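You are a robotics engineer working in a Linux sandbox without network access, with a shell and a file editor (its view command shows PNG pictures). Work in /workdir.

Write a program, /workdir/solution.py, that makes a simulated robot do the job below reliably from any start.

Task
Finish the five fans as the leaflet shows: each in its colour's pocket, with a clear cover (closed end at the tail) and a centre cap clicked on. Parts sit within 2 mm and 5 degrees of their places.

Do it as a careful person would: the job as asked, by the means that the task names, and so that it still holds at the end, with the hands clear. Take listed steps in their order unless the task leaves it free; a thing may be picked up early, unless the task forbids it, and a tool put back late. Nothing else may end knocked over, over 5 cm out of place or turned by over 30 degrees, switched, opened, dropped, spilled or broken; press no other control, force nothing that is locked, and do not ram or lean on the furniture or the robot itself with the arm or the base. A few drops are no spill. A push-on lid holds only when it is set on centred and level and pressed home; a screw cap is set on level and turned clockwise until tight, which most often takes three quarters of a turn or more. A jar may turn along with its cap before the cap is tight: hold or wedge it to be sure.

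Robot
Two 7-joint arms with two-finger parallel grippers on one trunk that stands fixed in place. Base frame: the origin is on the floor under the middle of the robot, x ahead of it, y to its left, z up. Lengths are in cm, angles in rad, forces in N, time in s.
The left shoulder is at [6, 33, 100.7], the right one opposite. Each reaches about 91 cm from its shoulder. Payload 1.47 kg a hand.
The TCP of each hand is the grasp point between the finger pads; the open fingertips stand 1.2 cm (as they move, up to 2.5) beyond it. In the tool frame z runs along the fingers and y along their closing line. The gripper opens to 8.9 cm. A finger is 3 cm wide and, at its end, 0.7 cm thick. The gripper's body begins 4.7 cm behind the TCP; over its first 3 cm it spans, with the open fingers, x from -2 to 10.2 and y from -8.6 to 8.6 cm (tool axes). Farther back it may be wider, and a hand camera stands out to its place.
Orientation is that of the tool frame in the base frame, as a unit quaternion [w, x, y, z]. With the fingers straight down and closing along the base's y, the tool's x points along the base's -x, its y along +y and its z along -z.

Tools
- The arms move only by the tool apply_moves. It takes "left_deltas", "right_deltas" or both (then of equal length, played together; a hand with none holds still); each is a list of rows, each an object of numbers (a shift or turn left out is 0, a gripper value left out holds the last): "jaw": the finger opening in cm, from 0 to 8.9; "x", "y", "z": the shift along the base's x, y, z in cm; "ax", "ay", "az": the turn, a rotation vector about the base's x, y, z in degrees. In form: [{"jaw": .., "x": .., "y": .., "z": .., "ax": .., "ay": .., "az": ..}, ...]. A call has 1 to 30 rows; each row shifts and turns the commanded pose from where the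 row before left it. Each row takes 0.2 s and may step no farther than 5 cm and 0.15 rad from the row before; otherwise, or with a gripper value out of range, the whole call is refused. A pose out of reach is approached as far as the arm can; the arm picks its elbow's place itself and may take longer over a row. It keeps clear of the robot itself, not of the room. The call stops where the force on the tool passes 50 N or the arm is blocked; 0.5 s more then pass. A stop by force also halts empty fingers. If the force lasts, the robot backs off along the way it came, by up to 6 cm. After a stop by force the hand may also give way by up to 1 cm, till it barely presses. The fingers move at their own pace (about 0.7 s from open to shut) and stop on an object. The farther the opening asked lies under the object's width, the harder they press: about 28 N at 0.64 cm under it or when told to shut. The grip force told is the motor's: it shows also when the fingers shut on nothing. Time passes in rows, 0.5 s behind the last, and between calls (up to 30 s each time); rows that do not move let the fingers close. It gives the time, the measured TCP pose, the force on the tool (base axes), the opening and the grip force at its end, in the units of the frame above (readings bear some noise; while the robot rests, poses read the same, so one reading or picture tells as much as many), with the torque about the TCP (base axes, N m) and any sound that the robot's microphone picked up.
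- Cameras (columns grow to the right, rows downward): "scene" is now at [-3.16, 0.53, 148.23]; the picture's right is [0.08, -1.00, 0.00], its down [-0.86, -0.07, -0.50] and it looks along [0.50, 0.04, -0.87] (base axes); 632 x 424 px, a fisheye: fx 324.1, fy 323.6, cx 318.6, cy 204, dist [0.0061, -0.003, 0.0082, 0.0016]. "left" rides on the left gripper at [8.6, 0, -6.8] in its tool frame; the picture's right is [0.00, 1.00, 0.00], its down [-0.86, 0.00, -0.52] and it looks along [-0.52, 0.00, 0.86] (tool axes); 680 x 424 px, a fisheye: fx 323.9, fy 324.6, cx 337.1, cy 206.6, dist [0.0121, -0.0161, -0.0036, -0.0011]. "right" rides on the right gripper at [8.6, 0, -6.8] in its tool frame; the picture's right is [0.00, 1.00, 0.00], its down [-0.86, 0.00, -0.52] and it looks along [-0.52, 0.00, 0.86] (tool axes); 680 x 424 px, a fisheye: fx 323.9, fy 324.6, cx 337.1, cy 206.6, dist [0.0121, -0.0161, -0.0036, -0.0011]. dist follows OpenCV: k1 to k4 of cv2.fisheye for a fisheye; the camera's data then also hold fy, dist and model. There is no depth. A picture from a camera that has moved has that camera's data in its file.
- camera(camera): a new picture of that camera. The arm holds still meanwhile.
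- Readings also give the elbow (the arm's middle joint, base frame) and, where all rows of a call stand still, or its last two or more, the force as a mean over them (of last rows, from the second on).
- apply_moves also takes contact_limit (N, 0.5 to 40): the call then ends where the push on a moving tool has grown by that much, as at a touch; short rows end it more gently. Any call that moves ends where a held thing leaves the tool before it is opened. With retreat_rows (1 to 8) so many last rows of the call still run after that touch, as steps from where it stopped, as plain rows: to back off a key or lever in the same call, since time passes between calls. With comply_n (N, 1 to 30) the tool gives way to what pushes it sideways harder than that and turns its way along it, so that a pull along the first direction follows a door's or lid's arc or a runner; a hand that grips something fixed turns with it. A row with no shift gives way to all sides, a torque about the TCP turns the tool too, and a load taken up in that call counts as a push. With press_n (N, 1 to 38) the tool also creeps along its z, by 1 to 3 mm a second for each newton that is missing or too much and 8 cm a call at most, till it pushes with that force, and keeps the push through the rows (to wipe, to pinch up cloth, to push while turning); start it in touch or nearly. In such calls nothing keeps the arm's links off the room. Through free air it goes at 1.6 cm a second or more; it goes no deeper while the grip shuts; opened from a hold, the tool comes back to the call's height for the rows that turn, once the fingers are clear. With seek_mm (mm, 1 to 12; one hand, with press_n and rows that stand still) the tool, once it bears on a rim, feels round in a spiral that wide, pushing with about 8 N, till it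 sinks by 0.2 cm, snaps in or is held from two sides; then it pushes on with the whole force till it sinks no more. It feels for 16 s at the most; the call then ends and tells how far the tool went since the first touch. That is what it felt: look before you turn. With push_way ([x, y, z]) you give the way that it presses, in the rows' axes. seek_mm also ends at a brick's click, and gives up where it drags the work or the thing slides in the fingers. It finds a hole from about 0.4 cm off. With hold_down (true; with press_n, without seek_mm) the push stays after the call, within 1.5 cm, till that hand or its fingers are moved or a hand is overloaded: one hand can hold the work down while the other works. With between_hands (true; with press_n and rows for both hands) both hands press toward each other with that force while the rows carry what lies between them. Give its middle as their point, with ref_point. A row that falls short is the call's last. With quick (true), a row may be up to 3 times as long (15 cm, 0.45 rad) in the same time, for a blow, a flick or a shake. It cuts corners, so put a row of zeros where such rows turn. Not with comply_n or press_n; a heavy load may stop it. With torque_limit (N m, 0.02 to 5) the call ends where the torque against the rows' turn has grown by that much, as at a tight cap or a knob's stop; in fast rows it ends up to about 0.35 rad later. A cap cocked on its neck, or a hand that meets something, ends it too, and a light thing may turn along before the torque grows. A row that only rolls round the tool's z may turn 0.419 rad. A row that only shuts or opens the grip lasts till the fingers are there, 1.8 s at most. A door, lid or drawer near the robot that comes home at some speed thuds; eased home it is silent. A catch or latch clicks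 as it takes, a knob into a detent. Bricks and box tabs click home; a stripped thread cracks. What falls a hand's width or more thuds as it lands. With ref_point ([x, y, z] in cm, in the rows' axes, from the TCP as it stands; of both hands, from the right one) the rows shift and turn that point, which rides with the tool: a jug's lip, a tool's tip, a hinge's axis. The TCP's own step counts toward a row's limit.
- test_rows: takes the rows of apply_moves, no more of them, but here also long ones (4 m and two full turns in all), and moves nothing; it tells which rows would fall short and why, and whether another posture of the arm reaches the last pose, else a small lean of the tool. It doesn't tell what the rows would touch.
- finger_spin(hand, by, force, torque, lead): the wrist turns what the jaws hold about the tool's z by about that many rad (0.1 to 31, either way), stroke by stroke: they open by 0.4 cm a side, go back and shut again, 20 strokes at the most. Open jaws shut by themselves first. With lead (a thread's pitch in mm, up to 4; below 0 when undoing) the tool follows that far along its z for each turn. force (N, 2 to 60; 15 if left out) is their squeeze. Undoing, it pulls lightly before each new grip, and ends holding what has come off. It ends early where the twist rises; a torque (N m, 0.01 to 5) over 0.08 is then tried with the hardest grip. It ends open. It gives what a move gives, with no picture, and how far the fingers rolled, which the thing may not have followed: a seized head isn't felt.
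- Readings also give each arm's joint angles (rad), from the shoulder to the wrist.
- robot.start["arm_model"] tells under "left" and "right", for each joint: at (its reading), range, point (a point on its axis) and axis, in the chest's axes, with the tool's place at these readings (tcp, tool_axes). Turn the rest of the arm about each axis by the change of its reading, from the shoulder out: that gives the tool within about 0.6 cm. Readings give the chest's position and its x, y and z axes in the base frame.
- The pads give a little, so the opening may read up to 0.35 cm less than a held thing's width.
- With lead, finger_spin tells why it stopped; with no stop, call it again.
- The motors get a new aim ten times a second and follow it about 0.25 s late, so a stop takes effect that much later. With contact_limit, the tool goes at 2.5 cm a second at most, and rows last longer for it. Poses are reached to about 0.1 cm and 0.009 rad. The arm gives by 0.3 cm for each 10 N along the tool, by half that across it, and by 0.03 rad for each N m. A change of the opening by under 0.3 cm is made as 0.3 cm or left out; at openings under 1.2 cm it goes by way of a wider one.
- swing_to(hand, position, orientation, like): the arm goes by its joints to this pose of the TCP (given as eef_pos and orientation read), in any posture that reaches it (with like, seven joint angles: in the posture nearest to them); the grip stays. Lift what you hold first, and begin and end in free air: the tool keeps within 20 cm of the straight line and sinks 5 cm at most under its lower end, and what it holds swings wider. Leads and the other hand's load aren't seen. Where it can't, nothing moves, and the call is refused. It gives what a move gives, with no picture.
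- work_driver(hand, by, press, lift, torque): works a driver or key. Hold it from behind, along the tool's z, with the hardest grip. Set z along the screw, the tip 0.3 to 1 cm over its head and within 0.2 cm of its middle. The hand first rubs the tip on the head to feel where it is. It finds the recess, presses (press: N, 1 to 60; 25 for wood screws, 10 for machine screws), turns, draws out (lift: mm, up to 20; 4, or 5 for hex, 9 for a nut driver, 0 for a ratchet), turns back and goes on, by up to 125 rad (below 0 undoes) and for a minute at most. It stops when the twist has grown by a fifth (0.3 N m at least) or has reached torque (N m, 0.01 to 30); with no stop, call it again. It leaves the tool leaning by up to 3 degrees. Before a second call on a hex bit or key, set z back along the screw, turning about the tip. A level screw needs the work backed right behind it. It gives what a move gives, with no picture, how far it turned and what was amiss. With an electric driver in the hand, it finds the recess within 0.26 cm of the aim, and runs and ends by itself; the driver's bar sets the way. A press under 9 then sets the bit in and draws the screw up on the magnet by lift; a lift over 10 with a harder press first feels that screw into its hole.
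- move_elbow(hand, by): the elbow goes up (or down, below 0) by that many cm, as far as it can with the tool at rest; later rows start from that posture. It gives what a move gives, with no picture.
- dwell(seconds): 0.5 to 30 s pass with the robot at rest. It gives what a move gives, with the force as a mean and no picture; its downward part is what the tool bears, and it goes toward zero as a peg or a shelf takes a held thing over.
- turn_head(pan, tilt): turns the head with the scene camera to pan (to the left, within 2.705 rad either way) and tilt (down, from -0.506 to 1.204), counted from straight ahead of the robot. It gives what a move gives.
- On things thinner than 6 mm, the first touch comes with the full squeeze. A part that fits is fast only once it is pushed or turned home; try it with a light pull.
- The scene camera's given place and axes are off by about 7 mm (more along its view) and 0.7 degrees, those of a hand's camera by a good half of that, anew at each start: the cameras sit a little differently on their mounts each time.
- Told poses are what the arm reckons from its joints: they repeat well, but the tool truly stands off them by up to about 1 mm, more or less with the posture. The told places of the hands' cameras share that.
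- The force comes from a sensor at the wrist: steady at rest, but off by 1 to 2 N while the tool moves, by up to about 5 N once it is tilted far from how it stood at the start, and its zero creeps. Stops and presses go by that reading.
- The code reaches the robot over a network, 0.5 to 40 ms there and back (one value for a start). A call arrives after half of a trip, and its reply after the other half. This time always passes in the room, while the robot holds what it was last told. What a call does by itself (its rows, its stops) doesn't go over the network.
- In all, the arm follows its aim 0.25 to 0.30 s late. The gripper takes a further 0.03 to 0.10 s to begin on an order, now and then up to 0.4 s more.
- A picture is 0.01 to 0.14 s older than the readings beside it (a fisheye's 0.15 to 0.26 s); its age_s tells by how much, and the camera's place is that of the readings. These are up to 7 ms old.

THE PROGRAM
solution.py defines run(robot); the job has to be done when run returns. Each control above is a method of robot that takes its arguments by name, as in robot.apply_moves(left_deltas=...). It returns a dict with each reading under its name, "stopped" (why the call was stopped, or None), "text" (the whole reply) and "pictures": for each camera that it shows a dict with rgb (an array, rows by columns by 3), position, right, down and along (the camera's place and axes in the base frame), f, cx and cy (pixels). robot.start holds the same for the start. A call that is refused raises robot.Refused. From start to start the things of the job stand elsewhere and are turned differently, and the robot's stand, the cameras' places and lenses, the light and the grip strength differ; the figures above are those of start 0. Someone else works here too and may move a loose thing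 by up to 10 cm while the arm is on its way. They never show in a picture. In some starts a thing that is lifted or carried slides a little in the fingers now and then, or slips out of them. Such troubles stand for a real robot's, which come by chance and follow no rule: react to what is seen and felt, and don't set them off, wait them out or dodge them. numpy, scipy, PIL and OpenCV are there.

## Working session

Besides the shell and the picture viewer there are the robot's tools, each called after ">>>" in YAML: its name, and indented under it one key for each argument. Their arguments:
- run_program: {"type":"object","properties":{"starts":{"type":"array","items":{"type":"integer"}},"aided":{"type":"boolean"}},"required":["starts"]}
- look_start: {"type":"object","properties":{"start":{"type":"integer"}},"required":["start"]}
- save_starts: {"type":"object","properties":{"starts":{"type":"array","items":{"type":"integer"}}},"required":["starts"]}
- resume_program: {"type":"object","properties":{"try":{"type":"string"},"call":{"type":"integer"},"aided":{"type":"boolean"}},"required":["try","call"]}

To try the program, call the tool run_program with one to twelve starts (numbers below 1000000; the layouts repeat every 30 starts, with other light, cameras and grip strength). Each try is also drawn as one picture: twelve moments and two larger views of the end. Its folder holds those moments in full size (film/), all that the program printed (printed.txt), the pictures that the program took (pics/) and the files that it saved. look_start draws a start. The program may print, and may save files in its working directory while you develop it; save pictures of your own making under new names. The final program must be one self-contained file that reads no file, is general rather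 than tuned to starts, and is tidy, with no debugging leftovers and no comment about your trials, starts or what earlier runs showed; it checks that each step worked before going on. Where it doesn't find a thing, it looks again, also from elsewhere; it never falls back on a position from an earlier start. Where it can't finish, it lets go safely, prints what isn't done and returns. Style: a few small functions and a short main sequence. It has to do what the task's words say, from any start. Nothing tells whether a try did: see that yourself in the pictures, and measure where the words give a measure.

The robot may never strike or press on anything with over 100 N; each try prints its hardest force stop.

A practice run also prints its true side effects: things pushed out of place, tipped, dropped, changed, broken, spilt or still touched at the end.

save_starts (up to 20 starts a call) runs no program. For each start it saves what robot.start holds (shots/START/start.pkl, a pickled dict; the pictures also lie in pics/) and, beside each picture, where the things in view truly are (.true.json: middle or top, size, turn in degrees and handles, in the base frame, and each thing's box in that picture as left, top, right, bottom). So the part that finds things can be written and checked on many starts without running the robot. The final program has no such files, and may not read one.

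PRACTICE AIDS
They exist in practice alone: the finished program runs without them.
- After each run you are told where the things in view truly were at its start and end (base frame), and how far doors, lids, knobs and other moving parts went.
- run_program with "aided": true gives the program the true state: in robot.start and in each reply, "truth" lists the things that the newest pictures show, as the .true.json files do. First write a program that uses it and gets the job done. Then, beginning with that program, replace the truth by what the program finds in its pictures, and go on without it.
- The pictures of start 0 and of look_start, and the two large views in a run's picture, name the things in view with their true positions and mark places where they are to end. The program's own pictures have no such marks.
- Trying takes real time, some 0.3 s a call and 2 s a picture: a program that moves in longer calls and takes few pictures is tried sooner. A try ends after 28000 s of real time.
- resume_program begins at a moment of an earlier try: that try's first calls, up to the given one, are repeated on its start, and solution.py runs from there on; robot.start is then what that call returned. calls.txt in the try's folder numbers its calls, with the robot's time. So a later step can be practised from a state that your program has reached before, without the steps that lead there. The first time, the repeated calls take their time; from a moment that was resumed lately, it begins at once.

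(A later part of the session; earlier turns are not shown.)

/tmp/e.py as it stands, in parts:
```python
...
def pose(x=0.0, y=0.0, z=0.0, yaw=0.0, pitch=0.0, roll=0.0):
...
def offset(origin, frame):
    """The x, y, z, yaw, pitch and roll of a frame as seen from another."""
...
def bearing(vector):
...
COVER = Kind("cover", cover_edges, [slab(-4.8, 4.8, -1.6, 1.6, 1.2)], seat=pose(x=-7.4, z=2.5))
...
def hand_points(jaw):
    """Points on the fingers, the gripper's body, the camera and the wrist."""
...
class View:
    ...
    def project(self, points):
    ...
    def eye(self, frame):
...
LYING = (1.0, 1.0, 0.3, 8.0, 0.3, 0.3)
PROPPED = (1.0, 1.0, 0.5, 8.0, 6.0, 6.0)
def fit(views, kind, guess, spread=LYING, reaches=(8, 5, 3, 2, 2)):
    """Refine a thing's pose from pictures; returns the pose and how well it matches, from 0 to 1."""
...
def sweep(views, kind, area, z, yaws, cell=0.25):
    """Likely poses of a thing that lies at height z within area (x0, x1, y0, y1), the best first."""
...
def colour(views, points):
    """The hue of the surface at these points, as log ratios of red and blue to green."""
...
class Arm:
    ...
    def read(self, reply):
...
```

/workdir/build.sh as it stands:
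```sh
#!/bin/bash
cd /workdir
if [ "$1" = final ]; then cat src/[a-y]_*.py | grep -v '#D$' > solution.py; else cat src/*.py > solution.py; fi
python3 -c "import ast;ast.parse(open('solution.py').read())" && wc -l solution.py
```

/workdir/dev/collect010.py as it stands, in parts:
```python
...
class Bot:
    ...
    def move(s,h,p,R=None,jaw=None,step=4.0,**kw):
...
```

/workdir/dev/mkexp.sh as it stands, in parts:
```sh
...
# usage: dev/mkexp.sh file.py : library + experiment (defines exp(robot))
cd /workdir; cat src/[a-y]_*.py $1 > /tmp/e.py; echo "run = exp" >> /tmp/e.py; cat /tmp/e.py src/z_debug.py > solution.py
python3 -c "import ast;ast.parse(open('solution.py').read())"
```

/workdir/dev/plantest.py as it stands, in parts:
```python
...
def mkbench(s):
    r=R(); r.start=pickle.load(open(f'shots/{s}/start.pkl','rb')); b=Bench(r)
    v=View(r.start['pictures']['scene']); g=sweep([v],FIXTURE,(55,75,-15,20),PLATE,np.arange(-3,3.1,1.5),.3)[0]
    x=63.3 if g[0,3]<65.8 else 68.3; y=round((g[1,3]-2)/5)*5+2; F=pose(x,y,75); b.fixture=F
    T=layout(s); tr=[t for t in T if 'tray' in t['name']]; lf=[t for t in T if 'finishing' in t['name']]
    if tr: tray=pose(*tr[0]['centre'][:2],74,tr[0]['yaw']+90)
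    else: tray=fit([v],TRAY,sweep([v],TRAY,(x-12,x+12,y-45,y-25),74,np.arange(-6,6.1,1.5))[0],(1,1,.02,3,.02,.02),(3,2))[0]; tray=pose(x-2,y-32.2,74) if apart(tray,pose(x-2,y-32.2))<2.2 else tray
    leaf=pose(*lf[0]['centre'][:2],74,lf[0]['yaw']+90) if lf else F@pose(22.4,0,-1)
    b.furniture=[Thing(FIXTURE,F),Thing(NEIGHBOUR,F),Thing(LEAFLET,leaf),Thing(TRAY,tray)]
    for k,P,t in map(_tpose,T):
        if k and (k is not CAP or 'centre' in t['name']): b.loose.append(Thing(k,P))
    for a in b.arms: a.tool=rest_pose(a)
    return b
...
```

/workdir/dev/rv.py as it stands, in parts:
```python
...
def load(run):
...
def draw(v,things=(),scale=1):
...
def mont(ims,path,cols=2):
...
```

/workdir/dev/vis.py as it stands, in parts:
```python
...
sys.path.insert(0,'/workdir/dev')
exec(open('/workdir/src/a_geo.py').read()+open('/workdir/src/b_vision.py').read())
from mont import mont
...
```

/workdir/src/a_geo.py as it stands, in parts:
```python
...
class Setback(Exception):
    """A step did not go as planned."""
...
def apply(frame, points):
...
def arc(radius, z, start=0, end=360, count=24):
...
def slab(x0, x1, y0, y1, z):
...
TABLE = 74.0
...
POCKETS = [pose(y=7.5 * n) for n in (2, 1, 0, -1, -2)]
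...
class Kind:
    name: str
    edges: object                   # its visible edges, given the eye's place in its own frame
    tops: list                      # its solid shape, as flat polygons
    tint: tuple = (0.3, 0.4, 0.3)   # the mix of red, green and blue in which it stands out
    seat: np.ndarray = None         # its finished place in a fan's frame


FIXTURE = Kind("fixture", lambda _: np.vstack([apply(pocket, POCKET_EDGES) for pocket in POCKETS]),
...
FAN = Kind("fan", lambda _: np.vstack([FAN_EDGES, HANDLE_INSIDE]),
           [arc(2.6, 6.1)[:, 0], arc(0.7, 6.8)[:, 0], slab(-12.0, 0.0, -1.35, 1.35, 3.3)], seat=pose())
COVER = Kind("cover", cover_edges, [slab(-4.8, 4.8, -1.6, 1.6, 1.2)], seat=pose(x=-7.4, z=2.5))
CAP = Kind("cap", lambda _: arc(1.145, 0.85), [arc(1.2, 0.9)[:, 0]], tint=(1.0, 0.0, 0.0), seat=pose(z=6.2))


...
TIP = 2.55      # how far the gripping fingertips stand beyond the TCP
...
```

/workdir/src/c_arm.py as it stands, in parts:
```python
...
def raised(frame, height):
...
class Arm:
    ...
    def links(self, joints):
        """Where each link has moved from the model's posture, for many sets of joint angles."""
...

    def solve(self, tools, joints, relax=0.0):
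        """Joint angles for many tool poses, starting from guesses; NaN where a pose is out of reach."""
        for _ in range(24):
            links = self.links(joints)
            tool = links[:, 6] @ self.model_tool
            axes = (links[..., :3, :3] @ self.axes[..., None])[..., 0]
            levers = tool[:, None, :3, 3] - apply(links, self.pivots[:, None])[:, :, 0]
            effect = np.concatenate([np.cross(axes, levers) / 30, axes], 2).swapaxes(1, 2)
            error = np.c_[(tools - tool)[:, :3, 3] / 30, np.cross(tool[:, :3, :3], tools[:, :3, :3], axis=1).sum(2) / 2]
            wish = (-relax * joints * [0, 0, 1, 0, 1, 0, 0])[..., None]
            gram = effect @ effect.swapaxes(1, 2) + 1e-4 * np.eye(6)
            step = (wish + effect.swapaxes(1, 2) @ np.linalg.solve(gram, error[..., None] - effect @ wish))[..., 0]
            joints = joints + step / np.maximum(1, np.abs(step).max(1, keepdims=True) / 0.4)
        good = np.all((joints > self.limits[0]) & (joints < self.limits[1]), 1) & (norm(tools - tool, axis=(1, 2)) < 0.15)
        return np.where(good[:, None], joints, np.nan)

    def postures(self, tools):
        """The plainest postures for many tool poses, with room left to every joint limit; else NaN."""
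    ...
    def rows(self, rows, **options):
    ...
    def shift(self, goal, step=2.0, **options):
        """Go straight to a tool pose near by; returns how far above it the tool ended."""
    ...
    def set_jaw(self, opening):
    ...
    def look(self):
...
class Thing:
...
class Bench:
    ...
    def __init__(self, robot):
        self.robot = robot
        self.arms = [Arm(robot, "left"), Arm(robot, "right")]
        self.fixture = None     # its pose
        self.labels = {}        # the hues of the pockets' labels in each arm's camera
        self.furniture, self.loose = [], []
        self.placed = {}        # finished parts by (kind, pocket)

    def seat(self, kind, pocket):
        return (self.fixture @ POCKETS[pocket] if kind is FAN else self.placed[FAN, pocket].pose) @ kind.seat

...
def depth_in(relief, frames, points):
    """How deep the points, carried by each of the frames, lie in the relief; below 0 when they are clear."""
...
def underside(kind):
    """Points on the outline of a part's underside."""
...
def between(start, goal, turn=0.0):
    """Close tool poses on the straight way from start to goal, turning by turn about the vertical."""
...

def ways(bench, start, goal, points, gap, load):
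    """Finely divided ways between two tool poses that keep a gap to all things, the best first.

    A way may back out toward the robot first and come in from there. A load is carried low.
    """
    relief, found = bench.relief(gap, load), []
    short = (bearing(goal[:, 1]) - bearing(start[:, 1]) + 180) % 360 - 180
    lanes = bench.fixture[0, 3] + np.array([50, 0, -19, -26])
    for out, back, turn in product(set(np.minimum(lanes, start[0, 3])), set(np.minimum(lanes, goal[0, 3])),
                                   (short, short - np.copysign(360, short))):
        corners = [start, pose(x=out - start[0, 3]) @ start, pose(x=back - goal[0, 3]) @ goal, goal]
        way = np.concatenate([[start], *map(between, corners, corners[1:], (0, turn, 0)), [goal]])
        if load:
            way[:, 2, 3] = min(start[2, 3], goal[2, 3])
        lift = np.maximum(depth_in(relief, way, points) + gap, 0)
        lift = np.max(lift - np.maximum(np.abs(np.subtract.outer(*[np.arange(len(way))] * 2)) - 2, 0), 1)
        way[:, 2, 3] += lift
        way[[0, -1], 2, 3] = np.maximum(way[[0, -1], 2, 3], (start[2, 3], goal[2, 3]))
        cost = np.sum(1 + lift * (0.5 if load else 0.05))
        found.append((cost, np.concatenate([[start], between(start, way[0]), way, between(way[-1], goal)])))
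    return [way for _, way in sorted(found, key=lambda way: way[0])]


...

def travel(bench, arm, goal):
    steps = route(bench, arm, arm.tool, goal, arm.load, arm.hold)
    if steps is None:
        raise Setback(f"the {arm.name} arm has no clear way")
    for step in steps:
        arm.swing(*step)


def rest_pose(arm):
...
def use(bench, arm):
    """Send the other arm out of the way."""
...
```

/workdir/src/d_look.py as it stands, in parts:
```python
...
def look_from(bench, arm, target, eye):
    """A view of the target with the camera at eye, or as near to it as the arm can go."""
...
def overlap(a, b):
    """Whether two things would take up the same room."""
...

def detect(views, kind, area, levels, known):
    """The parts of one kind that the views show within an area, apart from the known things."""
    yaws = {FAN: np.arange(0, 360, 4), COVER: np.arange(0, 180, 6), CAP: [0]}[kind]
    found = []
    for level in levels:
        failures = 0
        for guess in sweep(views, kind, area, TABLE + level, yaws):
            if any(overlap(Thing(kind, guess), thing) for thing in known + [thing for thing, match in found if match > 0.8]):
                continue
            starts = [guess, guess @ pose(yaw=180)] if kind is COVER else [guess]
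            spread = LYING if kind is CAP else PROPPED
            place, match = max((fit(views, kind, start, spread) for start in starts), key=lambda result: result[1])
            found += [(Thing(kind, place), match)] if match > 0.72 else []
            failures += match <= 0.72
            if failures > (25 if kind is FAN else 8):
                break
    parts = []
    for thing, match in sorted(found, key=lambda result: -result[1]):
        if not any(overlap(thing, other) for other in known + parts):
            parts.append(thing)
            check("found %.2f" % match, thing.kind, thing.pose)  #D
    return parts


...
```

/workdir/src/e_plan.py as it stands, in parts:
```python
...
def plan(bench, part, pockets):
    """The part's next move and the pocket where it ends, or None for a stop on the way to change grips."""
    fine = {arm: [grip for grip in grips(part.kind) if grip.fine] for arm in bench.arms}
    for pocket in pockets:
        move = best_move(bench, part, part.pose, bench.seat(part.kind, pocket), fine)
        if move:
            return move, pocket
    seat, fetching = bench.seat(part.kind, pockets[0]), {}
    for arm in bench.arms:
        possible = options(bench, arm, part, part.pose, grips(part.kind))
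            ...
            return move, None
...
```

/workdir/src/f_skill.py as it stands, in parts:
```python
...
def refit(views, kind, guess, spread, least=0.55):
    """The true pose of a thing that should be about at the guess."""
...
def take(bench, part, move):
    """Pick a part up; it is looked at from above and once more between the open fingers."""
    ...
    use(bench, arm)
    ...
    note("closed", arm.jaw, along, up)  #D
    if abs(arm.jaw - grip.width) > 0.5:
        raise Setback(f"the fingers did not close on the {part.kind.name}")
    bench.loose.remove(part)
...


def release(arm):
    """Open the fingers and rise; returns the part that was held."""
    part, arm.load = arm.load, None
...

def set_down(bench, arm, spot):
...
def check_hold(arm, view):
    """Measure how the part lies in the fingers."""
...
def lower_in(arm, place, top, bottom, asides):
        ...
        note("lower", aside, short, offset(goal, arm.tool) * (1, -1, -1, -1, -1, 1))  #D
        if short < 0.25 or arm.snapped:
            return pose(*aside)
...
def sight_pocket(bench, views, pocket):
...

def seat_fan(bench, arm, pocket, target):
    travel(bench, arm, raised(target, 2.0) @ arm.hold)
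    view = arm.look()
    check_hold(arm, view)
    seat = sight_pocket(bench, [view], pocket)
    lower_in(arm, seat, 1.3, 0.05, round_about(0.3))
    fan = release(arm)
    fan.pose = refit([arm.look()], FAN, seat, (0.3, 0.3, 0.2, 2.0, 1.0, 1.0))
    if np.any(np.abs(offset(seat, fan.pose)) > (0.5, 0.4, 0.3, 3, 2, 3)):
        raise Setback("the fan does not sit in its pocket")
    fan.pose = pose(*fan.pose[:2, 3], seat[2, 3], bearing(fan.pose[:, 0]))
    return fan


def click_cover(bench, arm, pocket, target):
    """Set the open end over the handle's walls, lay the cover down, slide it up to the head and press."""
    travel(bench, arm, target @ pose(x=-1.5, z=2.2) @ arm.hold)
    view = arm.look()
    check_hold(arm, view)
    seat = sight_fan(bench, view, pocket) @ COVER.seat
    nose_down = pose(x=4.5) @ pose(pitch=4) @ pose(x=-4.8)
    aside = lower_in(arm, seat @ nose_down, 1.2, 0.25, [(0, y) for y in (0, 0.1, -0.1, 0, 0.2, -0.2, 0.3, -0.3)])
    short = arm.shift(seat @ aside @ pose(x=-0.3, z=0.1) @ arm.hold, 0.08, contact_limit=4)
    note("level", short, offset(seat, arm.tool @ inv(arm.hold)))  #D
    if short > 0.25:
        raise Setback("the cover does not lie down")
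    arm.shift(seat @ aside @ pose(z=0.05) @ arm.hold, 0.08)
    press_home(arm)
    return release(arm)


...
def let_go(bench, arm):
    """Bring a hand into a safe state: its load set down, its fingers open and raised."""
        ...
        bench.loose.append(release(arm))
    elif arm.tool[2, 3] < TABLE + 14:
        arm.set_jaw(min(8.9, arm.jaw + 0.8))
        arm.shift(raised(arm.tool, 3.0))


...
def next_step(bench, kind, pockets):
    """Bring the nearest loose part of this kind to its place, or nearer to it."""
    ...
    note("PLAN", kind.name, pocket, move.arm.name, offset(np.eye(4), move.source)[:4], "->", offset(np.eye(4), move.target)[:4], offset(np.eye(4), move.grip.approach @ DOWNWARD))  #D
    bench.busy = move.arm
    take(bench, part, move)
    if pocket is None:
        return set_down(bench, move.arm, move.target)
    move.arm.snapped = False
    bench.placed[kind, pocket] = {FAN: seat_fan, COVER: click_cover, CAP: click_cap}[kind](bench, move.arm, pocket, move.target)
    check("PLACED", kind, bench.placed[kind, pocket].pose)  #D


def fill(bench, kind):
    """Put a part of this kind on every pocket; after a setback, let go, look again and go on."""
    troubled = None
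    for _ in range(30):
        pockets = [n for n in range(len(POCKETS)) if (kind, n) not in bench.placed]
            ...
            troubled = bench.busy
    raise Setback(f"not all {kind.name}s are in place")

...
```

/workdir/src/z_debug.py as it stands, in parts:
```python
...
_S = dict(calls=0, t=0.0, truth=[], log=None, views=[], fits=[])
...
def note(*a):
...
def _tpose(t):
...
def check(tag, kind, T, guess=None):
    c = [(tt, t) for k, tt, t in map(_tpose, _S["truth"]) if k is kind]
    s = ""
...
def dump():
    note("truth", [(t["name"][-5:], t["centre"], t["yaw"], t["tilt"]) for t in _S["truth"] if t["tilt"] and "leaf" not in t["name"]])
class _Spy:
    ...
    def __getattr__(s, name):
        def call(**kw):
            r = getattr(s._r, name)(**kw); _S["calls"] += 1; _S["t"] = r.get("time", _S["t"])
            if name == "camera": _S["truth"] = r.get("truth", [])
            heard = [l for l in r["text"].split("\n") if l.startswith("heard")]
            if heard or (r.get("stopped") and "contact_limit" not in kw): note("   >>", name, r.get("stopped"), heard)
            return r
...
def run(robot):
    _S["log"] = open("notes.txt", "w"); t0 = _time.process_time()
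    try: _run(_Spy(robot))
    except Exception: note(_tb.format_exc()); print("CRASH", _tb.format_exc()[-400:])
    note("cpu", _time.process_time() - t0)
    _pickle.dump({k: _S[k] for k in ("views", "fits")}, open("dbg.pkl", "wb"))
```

View /workdir/v/a.png

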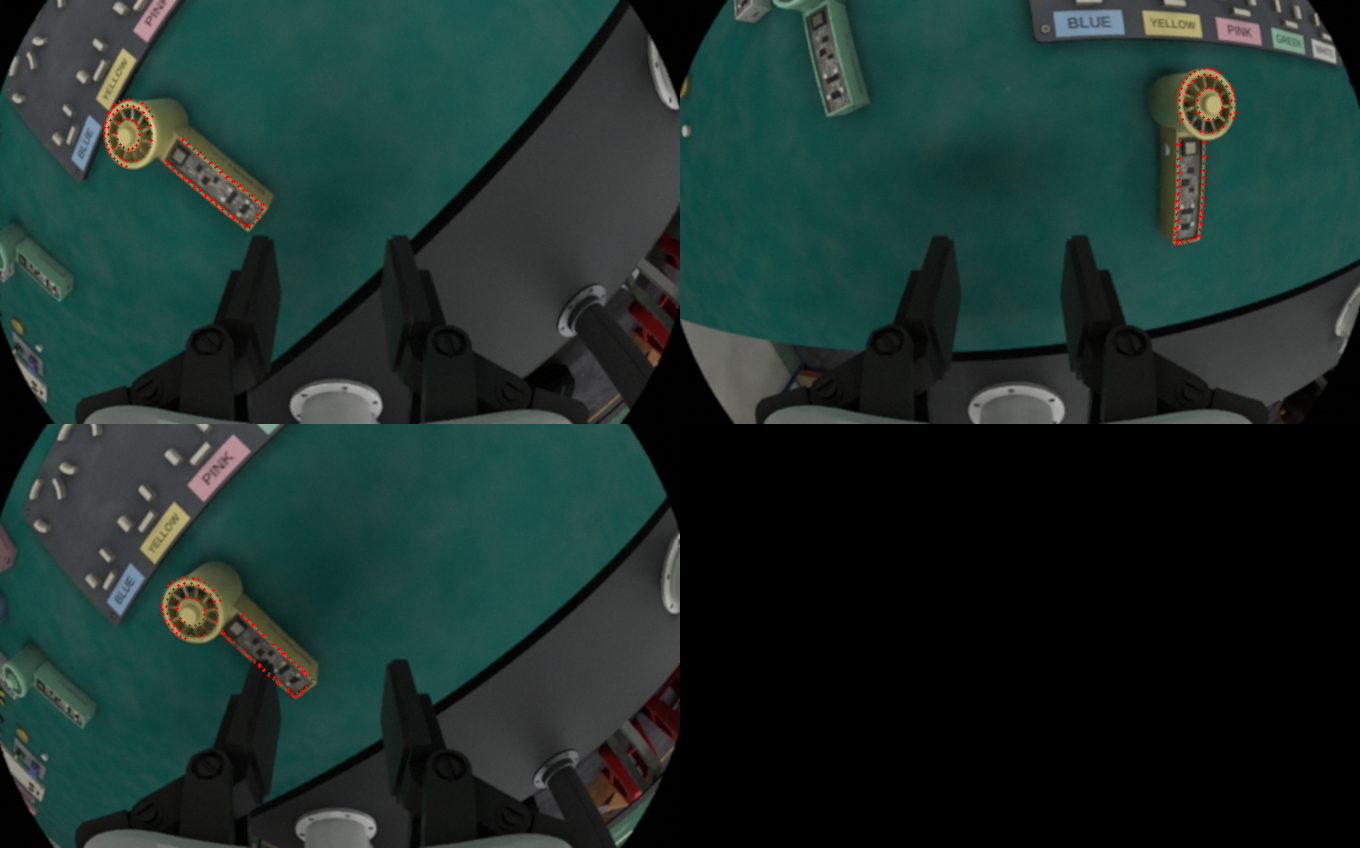

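```bash
cd /workdir && python3 - <<'E'
exec(open('dev/rv.py').read())
V,F=load('014_start0'); ims=[]
for c,tag,k,T,g in F:
    if k=='cover' and tag.startswith('refit'):
        sp=(0.5,0.5,0.06,3,.2,.2); T=pose(*T[:3,3],bearing(T[:,0]))
        r=[fit([V[c]],COVER,T@pose(yaw=y),sp,(12,8,5,3,2,2)) for y in (0,180)]
        print(c,[round(x[1],2) for x in r],offset(T,r[1][0])[:3], V[c].eye(T))
        if c in (523,526,537,609):
            im=draw(V[c],[],2); p=np.int32(V[c].project(T[None,:3,3])[0]*2); ims.append(im[max(p[1]-260,0):max(p[1]-260,0)+420,p[0]-160:p[0]+160])
mont(ims,'v/a.png',4)
E
```

```text
523 [np.float64(0.69), np.float64(0.67)] [-0.22  0.01  0.03] [ 7.06  0.46 15.22]
526 [np.float64(0.86), np.float64(0.79)] [-0.27  0.01  0.07] [ 7.06  0.48 11.76]
537 [np.float64(0.9), np.float64(0.69)] [-0.31 -0.01  0.02] [ 7.05  0.3  11.61]
551 [np.float64(0.81), np.float64(0.69)] [-0.22 -0.01  0.03] [ 7.16  0.29 15.28]
554 [np.float64(0.93), np.float64(0.81)] [-0.27 -0.    0.08] [ 7.06  0.21 11.67]
565 [np.float64(1.0), np.float64(0.73)] [-0.31  0.    0.02] [ 7.09  0.37 11.63]
580 [np.float64(0.88), np.float64(0.71)] [-0.21  0.04  0.03] [ 7.03  0.82 15.2 ]
583 [np.float64(0.76), np.float64(0.76)] [-0.27  0.04  0.08] [ 7.16  0.9  11.64]
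594 [np.float64(0.84), np.float64(0.74)] [ 0.15 -0.    0.07] [ 7.05  0.32 11.65]
609 [np.float64(0.71), np.float64(0.76)] [-0.04  0.06  0.  ] [ 3.74  1.15 17.34]
612 [np.float64(0.91), np.float64(0.9)] [-0.04  0.05  0.05] [ 3.71  1.17 13.87]
```

View /workdir/v/a.png

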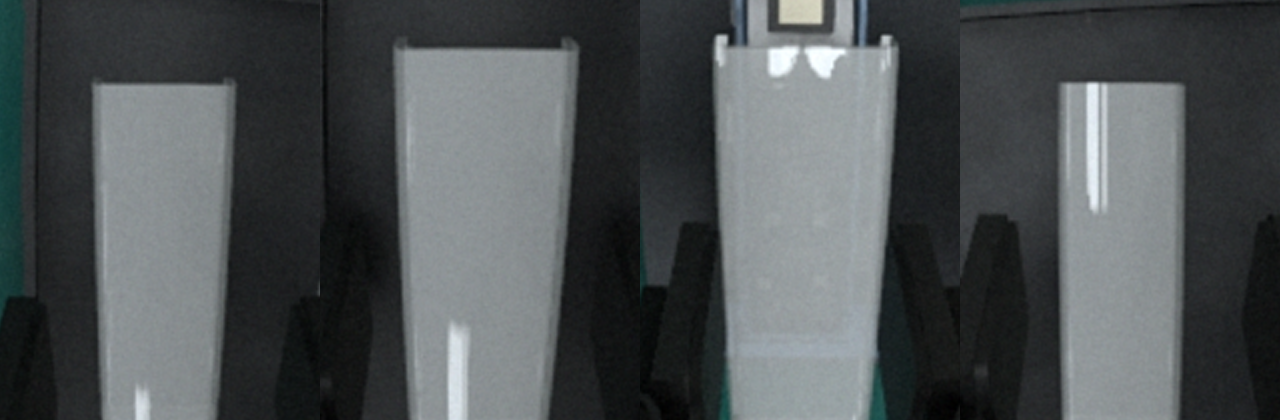

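```bash
cd /workdir && python3 - <<'E'
s=open('src/d_look.py').read()
a=s.index('def detect(')
s=s[:a]+'''def best_fit(views, kind, guess):
    """Fit a part from several headings round the guess; it lies level unless it is clearly propped up."""
    turns = {FAN: (0, -6, 6), COVER: (0, 180), CAP: (0,)}[kind]
    results = [(*fit(views, kind, guess @ pose(yaw=turn), spread), bonus)
               for turn in turns for spread, bonus in ((LYING, 0.06), (PROPPED, 0.0))]
    if kind is COVER and max(r[1] for r in results) > 0.72: note("direction", abs(results[0][1] - results[2][1]))  #D
    return max(results, key=lambda result: result[1] + result[2])[:2]


def detect(views, kind, area, levels, known):
    """The parts of one kind that the views show within an area, apart from the known things."""
    yaws = {FAN: np.arange(0, 360, 4), COVER: np.arange(0, 180, 6), CAP: [0]}[kind]
    found = []
    for level in levels:
        failures = 0
        for guess in sweep(views, kind, area, TABLE + level, yaws):
            if any(overlap(Thing(kind, guess), thing) for thing in known + [thing for thing, match in found if match > 0.8]):
                continue
            place, match = best_fit(views, kind, guess)
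            found += [(Thing(kind, place), match)] if match > 0.72 else []
            failures += match <= 0.72
            if failures > (15 if kind is FAN else 6):
                break
    parts = []
    for thing, match in sorted(found, key=lambda result: -result[1]):
        if not any(overlap(thing, other) for other in known + parts):
            parts.append(thing)
            check("found %.2f" % match, thing.kind, thing.pose)  #D
    return parts


def survey(bench, spots):
    """Look at these spots of the table from three sides each, and note the loose parts round them."""
    spots = np.array(spots)
    arm = min(bench.arms, key=lambda arm: norm(spots.mean(0) - arm.shoulder[:2]))
    use(bench, arm)
    views = [look_from(bench, arm, np.r_[spot, TABLE], np.r_[spot + side, TABLE + 27])
             for spot in spots for side in [(-15, 0), (5, 14), (5, -14)]]
    area = np.c_[spots.min(0) - 20, spots.max(0) + 20].ravel()
    area[3] = min(area[3], bench.fixture[1, 3] + 56)
    bench.loose = [thing for thing in bench.loose if norm(thing.pose[:2, 3] - spots, axis=1).min() > 10]
    for kind in FAN, COVER, CAP:
        for level in kind.levels if bench.disturbed else kind.levels[:1]:
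            known = [*bench.loose, *bench.placed.values()]
            if sum(thing.kind is kind for thing in known) < len(POCKETS):
                bench.loose += detect(views, kind, area, [level], known)
    for fan in [thing for thing in bench.loose if thing.kind is FAN and thing.pocket is None]:
        hue = colour(views, apply(fan.pose, arc(2.35, 6.05)[:, 0]))
        fan.pocket = int(np.argmin(norm(bench.labels[arm] - hue, axis=1)))
        note("hue", np.float64(norm(bench.labels[arm] - hue, axis=1)))  #D


def survey_side(bench, side):
    """Survey the table to the left (1) or right (-1) of the fixture, or the fixture and its front (0)."""
    survey(bench, bench.fixture[:2, 3] + ([(-20, 37 * side), (14, 37 * side)] if side else [(-24, 0), (-5, 0)]))
'''
s=s.replace('''def detect(views, kind, area, levels, known):
    """The parts of one kind that the views show within an area, apart from the known things."""
    yaws = {FAN: np.arange(0, 360, 4), COVER: np.arange(0, 180, 6), CAP: [0]}[kind]
    found = []
    for level in levels:
        failures = 0
        for guess in sweep(views, kind, area, TABLE + level, yaws):
            if any(overlap(Thing(kind, guess), thing) for thing in known + [thing for thing, match in found if match > 0.8]):
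                continue
            place, match = best_fit(views, kind, guess)
            found += [(Thing(kind, place), match)] if match > 0.72 else []
            failures += match <= 0.72
            if failures > (15 if kind is FAN else 6):
                break
''','''def detect(views, kind, area, level, known):
    """The parts of one kind that lie about level above the table within an area, apart from known things."""
    yaws = {FAN: np.arange(0, 360, 4), COVER: np.arange(0, 180, 6), CAP: [0]}[kind]
    found, failures = [], 0
    for guess in sweep(views, kind, area, TABLE + level, yaws):
        taken = known + [thing for thing, match in found if match > 0.8]
        if failures < (16 if kind is FAN else 7) and not any(overlap(Thing(kind, guess), thing) for thing in taken):
            place, match = best_fit(views, kind, guess)
            found += [(Thing(kind, place), match)] if match > 0.72 else []
            failures += match <= 0.72
''').replace("area, [level], known","area, level, known")
open('src/d_look.py','w').write(s)

s=open('src/a_geo.py').read()
s=s.replace('''    seat: np.ndarray = None         # its finished place in a fan's frame
''','''    seat: np.ndarray = None         # its finished place in a fan's frame
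    levels: tuple = ()              # the heights above the table at which it may lie
''')
s=s.replace("slab(-12.0, 0.0, -1.35, 1.35, 3.3)], seat=pose())","slab(-12.0, 0.0, -1.35, 1.35, 3.3)],\n           seat=pose(), levels=(0.2, 1.4))")
s=s.replace("seat=pose(x=-7.4, z=2.5))","seat=pose(x=-7.4, z=2.5), levels=(0.2, 1.4, 4.1))")
s=s.replace("tint=(1.0, 0.0, 0.0), seat=pose(z=6.2))","tint=(1.0, 0.0, 0.0),\n           seat=pose(z=6.2), levels=(0.2, 1.2, 4.7, 7.4))")
open('src/a_geo.py','w').write(s)

s=open('src/c_arm.py').read()
s=s.replace('''        self.placed = {}        # finished parts by (kind, pocket)
''','''        self.placed = {}        # finished parts by (kind, pocket)
        self.busy = None        # the arm and the part of a step that has not ended yet
        self.disturbed = False  # whether a part may have come to lie on top of something
''')
s=s.replace("cost = np.sum(1 + lift * (0.5 if load else 0.05))","cost = np.sum(1 + (lift ** 2 if load else lift / 20))")
open('src/c_arm.py','w').write(s)

s=open('src/f_skill.py').read()
s=s.replace('''    if abs(arm.jaw - grip.width) > 0.5:
''','''    if not grip.width - 0.5 < arm.jaw < max(grip.width + 0.5, grip.opening - 1.0):
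''')
a=s.index('def seat_fan'); b=s.index('def click_cover')
s=s[:a]+'''def seat_fan(bench, arm, pocket, target):
    """Lower the fan between the pocket's guides, feeling round if it lands on one."""
    travel(bench, arm, raised(target, 2.0) @ arm.hold)
    view = arm.look()
    check_hold(arm, view)
    seat = sight_pocket(bench, [view], pocket)
    arm.shift(raised(seat, 1.3) @ arm.hold, 0.3)
    arm.shift(raised(seat, -0.3) @ arm.hold, 0.1, contact_limit=5)
    for _ in range(3):
        note("fan at", offset(seat, arm.tool @ inv(arm.hold)))  #D
        if offset(seat, arm.tool @ inv(arm.hold))[2] < 0.08:
            break
        arm.rows([{}] * 3, press_n=8, seek_mm=4, push_way=[0, 0, -1])
    if offset(seat, arm.tool @ inv(arm.hold))[2] > 0.25:
        raise Setback("the fan does not go into its pocket")
    fan = release(arm)
    seen = refit([arm.look()], FAN, seat, (0.3, 0.3, 0.2, 2.0, 1.0, 1.0))
    if np.any(np.abs(offset(seat, seen)) > (0.4, 0.4, 0.3, 2, 2, 2.5)):
        raise Setback("the fan does not sit in its pocket")
    fan.pose = seat
    return fan


'''+s[b:]
s=s.replace("    if short > 0.25:\n        raise Setback(\"the cover does not lie down\")","    if short > 0.42:\n        raise Setback(\"the cover does not lie down\")")
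s=s.replace("if short < 0.25 or arm.snapped","if short < 0.28 or arm.snapped")
s=s.replace('''    elif arm.tool[2, 3] < TABLE + 14:
        arm.set_jaw(min(8.9, arm.jaw + 0.8))
        arm.shift(raised(arm.tool, 3.0))
''','''    elif arm.tool[2, 3] < TABLE + 14:
        arm.set_jaw(min(8.9, arm.jaw + 0.8))
        arm.shift(raised(arm.tool, TABLE + 14 - arm.tool[2, 3]))
''')
s=s.replace('''    bench.busy = move.arm
    take(bench, part, move)
    if pocket is None:
        return set_down(bench, move.arm, move.target)
    move.arm.snapped = False
    bench.placed[kind, pocket] = {FAN: seat_fan, COVER: click_cover, CAP: click_cap}[kind](bench, move.arm, pocket, move.target)
    check("PLACED", kind, bench.placed[kind, pocket].pose)  #D
''','''    bench.busy, move.arm.snapped = (move.arm, part), False
    take(bench, part, move)
    if pocket is None:
        set_down(bench, move.arm, move.target)
    else:
        {FAN: seat_fan, COVER: click_cover, CAP: click_cap}[kind](bench, move.arm, pocket, move.target)
        bench.placed[kind, pocket] = part
        note("PLACED", kind.name, pocket)  #D
    bench.busy = None


def recover(bench):
    """Wind up a step that went wrong: let go, forget where its part was, and look for it anew."""
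    arm, part = bench.busy
    let_go(bench, arm)
    bench.busy, bench.disturbed = None, True
    bench.loose = [thing for thing in bench.loose if thing is not part]
    survey(bench, [(arm.tool @ pose(z=TIP))[:2, 3]])
''')
a=s.index('    troubled = None\n'); b=s.index('    raise Setback(f"not all')
s=s[:a]+'''    for _ in range(25):
        pockets = [n for n in range(len(POCKETS)) if (kind, n) not in bench.placed]
        if not pockets:
            return
        try:
            if bench.busy:
                recover(bench)
            next_step(bench, kind, pockets)
        except Setback as setback:
            print(f"Setback: {setback}.")
            note("SETBACK", setback); dump()  #D
'''+s[b:]
s=s.replace("    return release(arm)\n","    release(arm)\n").replace("    fan.pose = seat\n    return fan\n","    fan.pose = seat\n")
open('src/f_skill.py','w').write(s)

s=open('src/z_debug.py').read()
s=s.replace('''            if name == "camera"''','''            if name == "swing_to" and np.abs(np.array(r[kw["hand"] + "_joint angles"]) - kw["like"]).max() > 0.25: note("   >> unlike", np.array(kw["like"]), np.array(r[kw["hand"] + "_joint angles"]))
            if name == "camera"''').replace('''"contact_limit" not in kw)''','''"contact_limit" not in kw and "seek_mm" not in kw)''').replace('note("cpu", _time.process_time() - t0)','note("cpu", _time.process_time() - t0, "wall", _time.time() - w0)').replace("t0 = _time.process_time()","t0 = _time.process_time(); w0 = _time.time()")
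s=s.replace('''    note("truth", [(t["name"][-5:], t["centre"], t["yaw"], t["tilt"]) for t in _S["truth"] if t["tilt"] and "leaf" not in t["name"]])''','''    pass''')
s=s.replace('''    c = [(tt, t) for k''','''    odd = [(t["name"][-5:], t["centre"], t["yaw"], t["tilt"]) for t in _S["truth"] if t["tilt"] > 8 and _tpose(t)[0]]
    if odd and odd != _S.get("odd"): note("ODD", odd); _S["odd"] = odd
    c = [(tt, t) for k''')
open('src/z_debug.py','w').write(s)
E
./build.sh; python3 dev/plantest.py 3 0
```

```text
1071 solution.py
Still running in the background as job /tmp/bash_jobs.1000/0f7c6cfe25b9 (pid 3457).
```

```bash
ps aux --sort=-%cpu | head -5 | cut -c1-200; cat /tmp/bash_jobs.1000/0f7c6cfe25b9/stdout /tmp/bash_jobs.1000/0f7c6cfe25b9/stderr; uptime
```

```text
USER       PID %CPU %MEM    VSZ   RSS TTY      STAT START   TIME COMMAND
root         1  0.2  0.3  65104 13152 ?        S<Ll 15:20   0:32 /process_api --firecracker-init --addr 0.0.0.0:2024 --max-ws-buffer-size 32768 --block-local-connections --log-vsock-port 5002 --contro
root      2810  0.2  0.0      0     0 ?        I    17:34   0:09 [kdamond.0]
1071 solution.py
 18:51:23 up  3:30,  0 users,  load average: 1.00, 0.90, 0.57
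```

```bash
cd /workdir && kill -- -$(cat /tmp/bash_jobs.1000/0f7c6cfe25b9/pid); python3 - <<'E'
s=open('src/c_arm.py').read()
a=s.index('def ways('); b=s.index('def travel(')
s=s[:a]+'''def ways(bench, start, goal, turn, points, gap, load):
    """The best few finely divided ways between two tool poses that keep a gap to all things.

    A way may back out toward the robot first and come in from there. A load is carried low.
    """
    relief, found = bench.relief(gap, load), []
    lanes = bench.fixture[0, 3] + np.array([50, 0, -19, -23, -29])
    for out, back in product(set(np.minimum(lanes, start[0, 3])), set(np.minimum(lanes, goal[0, 3]))):
        corners = [start, pose(x=out - start[0, 3]) @ start, pose(x=back - goal[0, 3]) @ goal, goal]
        way = np.concatenate([[start], *map(between, corners, corners[1:], (0, turn, 0)), [goal]])
        if load:
            way[:, 2, 3] = min(start[2, 3], goal[2, 3])
        index = np.arange(len(way))
        lift = np.maximum(depth_in(relief, way, points) + gap, 0)
        lift = np.max(lift - np.maximum(np.abs(index - index[:, None]) - 2, 0), 1)
        way[:, 2, 3] += lift
        way[[0, -1], 2, 3] = np.maximum(way[[0, -1], 2, 3], (start[2, 3], goal[2, 3]))
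        cost = np.sum(1 + (lift ** 2 if load else lift / 20))
        found.append((cost, np.concatenate([[start], between(start, way[0]), way, between(way[-1], goal)])))
    return [way for _, way in sorted(found, key=lambda way: way[0])[:10]]


def swings(arm, way, joints, points, relief, gap):
    """Few (pose, joints) steps along a way, so that swinging between them neither strays far nor nears things."""
    swept = arm.tools(np.linspace(joints[0], joints[-1], len(way)))
    astray = norm(apply(way, points) - apply(swept, points), axis=2).max(1)
    faults = (astray * (astray > np.where(depth_in(relief, swept, points) > -gap / 2, 0.3, 4 * gap)))[1:-1]
    if not faults.any():
        return [(way[-1], joints[-1])]
    k = 1 + np.argmax(faults)
    return [step for part in (slice(k + 1), slice(k, None))
            for step in swings(arm, way[part], joints[part], points, relief, gap)]


def route(bench, arm, start, goal, load=None, hold=None):
    """The best clear way that the arm can follow between two tool poses, as (pose, joints) steps, or None."""
    first, last = arm.postures(np.array([start, goal]))
    first = arm.joints if start is arm.tool else first
    if np.isnan(first + last).any():
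        return None
    headings = np.unwrap(bearing(arm.tools(np.linspace(first, last, 12))[:, :3, 1].T), period=360)
    points = hand_points(3.0 if load else arm.jaw)
    if load:
        points = np.vstack([points, apply(inv(hold), underside(load.kind))])
    for gap in (1.0, 0.5) if load else (2.5, 1.0, 0.5):
        for way in ways(bench, start, goal, headings[-1] - headings[0], points, gap, load):
            joints = arm.solve(way, np.linspace(first, last, len(way)))
            if np.all(np.abs(np.diff(joints, axis=0)) < 0.5):
                return swings(arm, way, joints, points, bench.relief(gap / 2, load), gap)
    return None


'''+s[b:]
s=s.replace('''    def solve(self''','''    def tools(self, joints):
        return self.links(joints)[:, 6] @ self.model_tool

    def solve(self''')
open('src/c_arm.py','w').write(s)
s=open('src/e_plan.py').read()
s=s.replace("[:200]:\n        move = best_move","[:80]:\n        move = best_move")
open('src/e_plan.py','w').write(s)
s=open('dev/plantest.py').read()
s=s.replace("a.tool=rest_pose(a)","a.tool=rest_pose(a); a.joints=a.postures(a.tool[None])[0]")
open('dev/plantest.py','w').write(s)
E
./build.sh; (timeout 250 python3 dev/plantest.py $(seq 0 14) > /tmp/p1.txt 2>&1 &  timeout 250 python3 dev/plantest.py $(seq 15 29) > /tmp/p2.txt 2>&1; wait); cat /tmp/p1.txt /tmp/p2.txt | grep -c '|'; cat /tmp/p1.txt /tmp/p2.txt | grep 'FAIL\|NOR\|Err\|[1-9][0-9]s$'
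```

```text
1072 solution.py
30
```

>>> run_program:
  starts: [0,3,7,13]
  aided: true

```text
start 0: the program ran to its end; ended at 921 s after 704 calls; force stops 0; side effects: none; picture: runs/019_start0/film.png
truly, at the start (base frame, cm): unfinished fan middle [72.3, 42.5, 77.4], turned 78.0 degrees; unfinished fan middle [51.7, 32.7, 77.4], turned -90.0 degrees; unfinished fan middle [74.1, 33.6, 77.4], turned -90.0 degrees; unfinished fan middle [52.1, 43.6, 77.4], turned -81.0 degrees; unfinished fan middle [65.2, 54.7, 77.4], turned -79.0 degrees; handle cover middle [49.3, -23.1, 75.0], turned 3.0 degrees; centre cap middle [34.9, -29.6, 74.4], turned 51.0 degrees; handle cover middle [55.3, -23.1, 75.0], turned -2.0 degrees; centre cap middle [49.0, -41.1, 74.4], turned -68.0 degrees; handle cover middle [61.3, -23.1, 75.0], turned 1.0 degrees; centre cap middle [58.5, -40.3, 74.4], turned -146.0 degrees; handle cover middle [67.3, -23.1, 75.0], turned -4.0 degrees; centre cap middle [68.6, -38.3, 74.4], turned 66.0 degrees; handle cover middle [74.0, -24.2, 75.0], turned 169.0 degrees; centre cap middle [89.1, -30.0, 74.4], turned -25.0 degrees
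truly, at the end (base frame, cm): unfinished fan middle [58.7, 22.0, 78.4], turned -90.0 degrees; unfinished fan middle [58.7, 14.5, 78.4], turned -89.0 degrees; unfinished fan middle [58.6, 6.9, 78.4], turned -90.0 degrees; unfinished fan middle [58.7, -0.6, 78.4], turned -90.0 degrees; unfinished fan middle [58.7, -8.0, 78.4], turned -90.0 degrees; handle cover middle [55.9, 22.0, 78.1], turned -90.0 degrees; centre cap middle [63.4, 22.0, 81.7], turned 56.0 degrees; handle cover middle [55.9, 14.5, 78.1], turned -89.0 degrees; centre cap middle [63.4, 14.6, 81.7], turned -23.0 degrees; handle cover middle [55.8, 6.9, 78.1], turned -90.0 degrees; centre cap middle [63.3, 6.9, 81.7], turned -141.0 degrees; handle cover middle [55.9, -0.6, 78.1], turned -90.0 degrees; centre cap middle [63.4, -0.6, 81.7], turned 72.0 degrees; handle cover middle [55.9, -8.0, 78.1], turned -90.0 degrees; centre cap middle [63.4, -8.1, 81.7], turned -2.0 degrees; guard badge middle [56.3, 71.0, 74.5], turned -90.0 degrees
Setback: the fan is not where it should be.
Setback: the fan is not where it should be.
Setback: the fan is not where it should be.
Setback: the fan is not where it should be.
Setback: the fan is not where it should be.
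Setback: the cap did not click.

start 3: the program ran to its end; ended at 887 s after 627 calls; force stops 0; side effects: none; picture: runs/019_start3/film.png
truly, at the start (base frame, cm): unfinished fan middle [83.0, 38.9, 77.4], turned 98.0 degrees; unfinished fan middle [57.3, 27.8, 77.4], turned -92.0 degrees; unfinished fan middle [77.9, 27.4, 77.4], turned -92.0 degrees; unfinished fan middle [65.7, 38.0, 77.4], turned -65.0 degrees; unfinished fan middle [56.6, 52.5, 77.4], turned 78.0 degrees; handle cover middle [54.3, -28.1, 75.0], turned 3.0 degrees; centre cap middle [54.3, -36.2, 74.8], turned -90.0 degrees; handle cover middle [60.3, -28.1, 75.0], turned -2.0 degrees; centre cap middle [52.4, -42.7, 74.4], turned -11.0 degrees; handle cover middle [66.3, -28.1, 75.0], turned 1.0 degrees; centre cap middle [74.2, -43.8, 74.4], turned -16.0 degrees; handle cover middle [72.3, -28.1, 75.0], turned -4.0 degrees; centre cap middle [73.9, -36.2, 74.8], turned 111.0 degrees; handle cover middle [87.0, -27.5, 74.6], turned -6.0 degrees; centre cap middle [84.9, -41.2, 74.4], turned -23.0 degrees
truly, at the end (base frame, cm): unfinished fan middle [63.5, 16.9, 78.4], turned -90.0 degrees; unfinished fan middle [63.7, 9.5, 78.4], turned -90.0 degrees; unfinished fan middle [63.6, 2.0, 78.4], turned -90.0 degrees; unfinished fan middle [63.7, -5.5, 78.4], turned -90.0 degrees; unfinished fan middle [63.6, -13.1, 78.4], turned -90.0 degrees; handle cover middle [60.8, 16.9, 78.1], turned -90.0 degrees; centre cap middle [68.2, 16.9, 81.7], turned 179.0 degrees; handle cover middle [60.9, 9.5, 78.1], turned -90.0 degrees; centre cap middle [68.4, 9.5, 81.7], turned -78.0 degrees; handle cover middle [60.8, 2.0, 78.1], turned -90.0 degrees; centre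 cap middle [68.4, -5.5, 81.7], turned -16.0 degrees; handle cover middle [60.9, -5.5, 78.1], turned -90.0 degrees; centre cap middle [68.3, 2.0, 81.7], turned 146.0 degrees; handle cover middle [60.8, -13.1, 78.1], turned -90.0 degrees; centre cap middle [68.3, -13.1, 81.7], turned -4.0 degrees; guard badge middle [61.3, 66.0, 74.5], turned -90.0 degrees
Setback: the cover is not where it should be.
Setback: the cap did not click.
Setback: the cap did not click.

start 7: the program ran to its end; ended at 1117 s after 866 calls; force stops 0; side effects: none; picture: runs/019_start7/film.png
truly, at the start (base frame, cm): unfinished fan middle [92.4, 38.4, 77.4], turned -149.0 degrees; unfinished fan middle [55.4, 27.4, 77.4], turned -87.0 degrees; unfinished fan middle [76.2, 31.1, 77.4], turned -84.0 degrees; unfinished fan middle [55.4, 36.9, 77.4], turned -86.0 degrees; unfinished fan middle [59.2, 47.5, 77.4], turned 62.0 degrees; handle cover middle [54.3, -28.1, 75.0], turned 3.0 degrees; centre cap middle [54.3, -36.2, 74.8], turned -90.0 degrees; handle cover middle [60.3, -28.1, 75.0], turned -2.0 degrees; centre cap middle [47.4, -32.5, 74.4], turned 111.0 degrees; handle cover middle [66.3, -28.1, 75.0], turned 1.0 degrees; centre cap middle [66.3, -36.2, 74.8], turned -90.0 degrees; handle cover middle [72.3, -28.1, 75.0], turned -4.0 degrees; centre cap middle [58.8, -47.7, 74.4], turned -68.0 degrees; handle cover middle [90.1, -31.4, 74.6], turned -126.0 degrees; centre cap middle [79.8, -47.3, 74.4], turned 16.0 degrees; flat parts tray middle [66.3, -30.2, 74.4], turned -90.0 degrees
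truly, at the end (base frame, cm): unfinished fan middle [64.8, 14.9, 77.7], turned -68.0 degrees; unfinished fan middle [63.7, 9.4, 78.4], turned -90.0 degrees; unfinished fan middle [63.6, 2.0, 78.4], turned -90.0 degrees; unfinished fan middle [63.7, -5.5, 78.4], turned -91.0 degrees; unfinished fan middle [63.6, -13.0, 78.4], turned -89.0 degrees; handle cover middle [61.9, 14.3, 77.5], turned 86.0 degrees; centre cap middle [54.3, -36.2, 74.8], turned -90.0 degrees; handle cover middle [56.2, 26.1, 74.6], turned 90.0 degrees; centre cap middle [47.4, -32.5, 74.4], turned 111.0 degrees; handle cover middle [66.3, -28.1, 75.0], turned 1.0 degrees; centre cap middle [66.3, -36.2, 74.8], turned -90.0 degrees; handle cover middle [72.3, -28.1, 75.0], turned -4.0 degrees; centre cap middle [58.8, -47.7, 74.4], turned -68.0 degrees; handle cover middle [90.1, -31.4, 74.6], turned -126.0 degrees; centre cap middle [79.8, -47.3, 74.4], turned 16.0 degrees; guard badge middle [61.3, 66.0, 74.5], turned -90.0 degrees
Setback: the left arm was held up on its way.
Setback: the cover does not go in.
Setback: the cover is not where it should be.
Setback: the fan is not where it should be.
Setback: the fan is not where it should be.
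Setback: the cover is not where it should be.
Setback: the fan is not where it should be.
Setback: the fan is not where it should be.
Setback: the fan is not where it should be.
Setback: the fan is not where it should be.
Setback: the part slipped out of the fingers.
Setback: the fan is not where it should be.
Setback: the fan is not where it should be.
Setback: the cover does not go in.
Setback: the fan is not where it should be.
Setback: the cover is not where it should be.
Setback: the fan is not where it should be.
Setback: the fan is not where it should be.
Setback: the fan is not where it should be.
Not finished: not all covers are in place.

start 13: the program ran to its end; ended at 1015 s after 735 calls; force stops 0; side effects: none; picture: runs/019_start13/film.png
truly, at the start (base frame, cm): unfinished fan middle [85.3, 36.9, 77.4], turned 102.0 degrees; unfinished fan middle [51.9, 22.3, 77.4], turned -86.0 degrees; unfinished fan middle [73.6, 26.5, 77.4], turned -82.0 degrees; unfinished fan middle [50.9, 33.6, 77.4], turned -101.0 degrees; unfinished fan middle [74.1, 46.4, 77.4], turned 99.0 degrees; handle cover middle [49.3, -33.1, 75.0], turned 3.0 degrees; centre cap middle [36.0, -41.2, 74.4], turned -7.0 degrees; handle cover middle [54.9, -31.9, 75.0], turned 177.0 degrees; centre cap middle [51.4, -45.6, 74.4], turned 89.0 degrees; handle cover middle [61.3, -33.1, 75.0], turned 1.0 degrees; centre cap middle [58.8, -52.6, 74.4], turned 30.0 degrees; handle cover middle [67.3, -33.1, 75.0], turned -4.0 degrees; centre cap middle [78.9, -45.2, 74.4], turned 45.0 degrees; handle cover middle [73.3, -33.1, 75.0], turned 2.0 degrees; centre cap middle [89.2, -27.3, 74.4], turned -20.0 degrees; flat parts tray middle [61.3, -35.2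, 74.4], turned -90.0 degrees
truly, at the end (base frame, cm): unfinished fan middle [58.6, 11.9, 78.4], turned -90.0 degrees; unfinished fan middle [58.5, 4.4, 78.4], turned -90.0 degrees; unfinished fan middle [58.6, -3.0, 78.4], turned -91.0 degrees; unfinished fan middle [58.7, -10.5, 78.4], turned -90.0 degrees; unfinished fan middle [58.7, -18.0, 78.4], turned -90.0 degrees; handle cover middle [55.8, 11.9, 78.1], turned -90.0 degrees; centre cap middle [63.3, 11.9, 81.7], turned -12.0 degrees; handle cover middle [55.8, 4.4, 78.1], turned -90.0 degrees; centre cap middle [63.2, 4.4, 81.7], turned -151.0 degrees; handle cover middle [55.9, -3.0, 78.1], turned -90.0 degrees; centre cap middle [63.3, -3.1, 81.7], turned 36.0 degrees; handle cover middle [55.9, -10.5, 78.1], turned -90.0 degrees; centre cap middle [63.4, -10.5, 81.7], turned 55.0 degrees; handle cover middle [55.9, -18.0, 78.1], turned -90.0 degrees; centre cap middle [42.3, -18.9, 74.4], turned -61.0 degrees; flat parts tray middle [61.3, -35.2, 74.4], turned -90.0 degrees
Setback: the fan is not where it should be.
Setback: the fan is not where it should be.
Setback: the fan is not where it should be.
Setback: the cap did not click.
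Setback: the cap did not click.
Setback: the cap did not click.
Setback: the right arm has no clear way.
Setback: the right arm has no clear way.
Setback: there is no place to look from.
Setback: there is no place to look from.
Setback: there is no place to look from.
Setback: there is no place to look from.
Setback: there is no place to look from.
Setback: there is no place to look from.
Setback: there is no place to look from.
Setback: there is no place to look from.
Setback: there is no place to look from.
Setback: there is no place to look from.
Setback: there is no place to look from.
Setback: there is no place to look from.
Setback: there is no place to look from.
Setback: there is no place to look from.
Setback: there is no place to look from.
Not finished: not all caps are in place.
CRASH Traceback (most recent call last):
  File "solution.py", line 1069, in run
    try: _run(_Spy(robot))
         ~~~~^^^^^^^^^^^^^
  File "solution.py", line 1025, in run
    travel(bench, arm, rest_pose(arm))
    ~~~~~~^^^^^^^^^^^^^^^^^^^^^^^^^^^^
  File "solution.py", line 532, in travel
    raise Setback(f"the {arm.name} arm has no clear way")
<run_path>.Setback: the right arm has no clear way
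```

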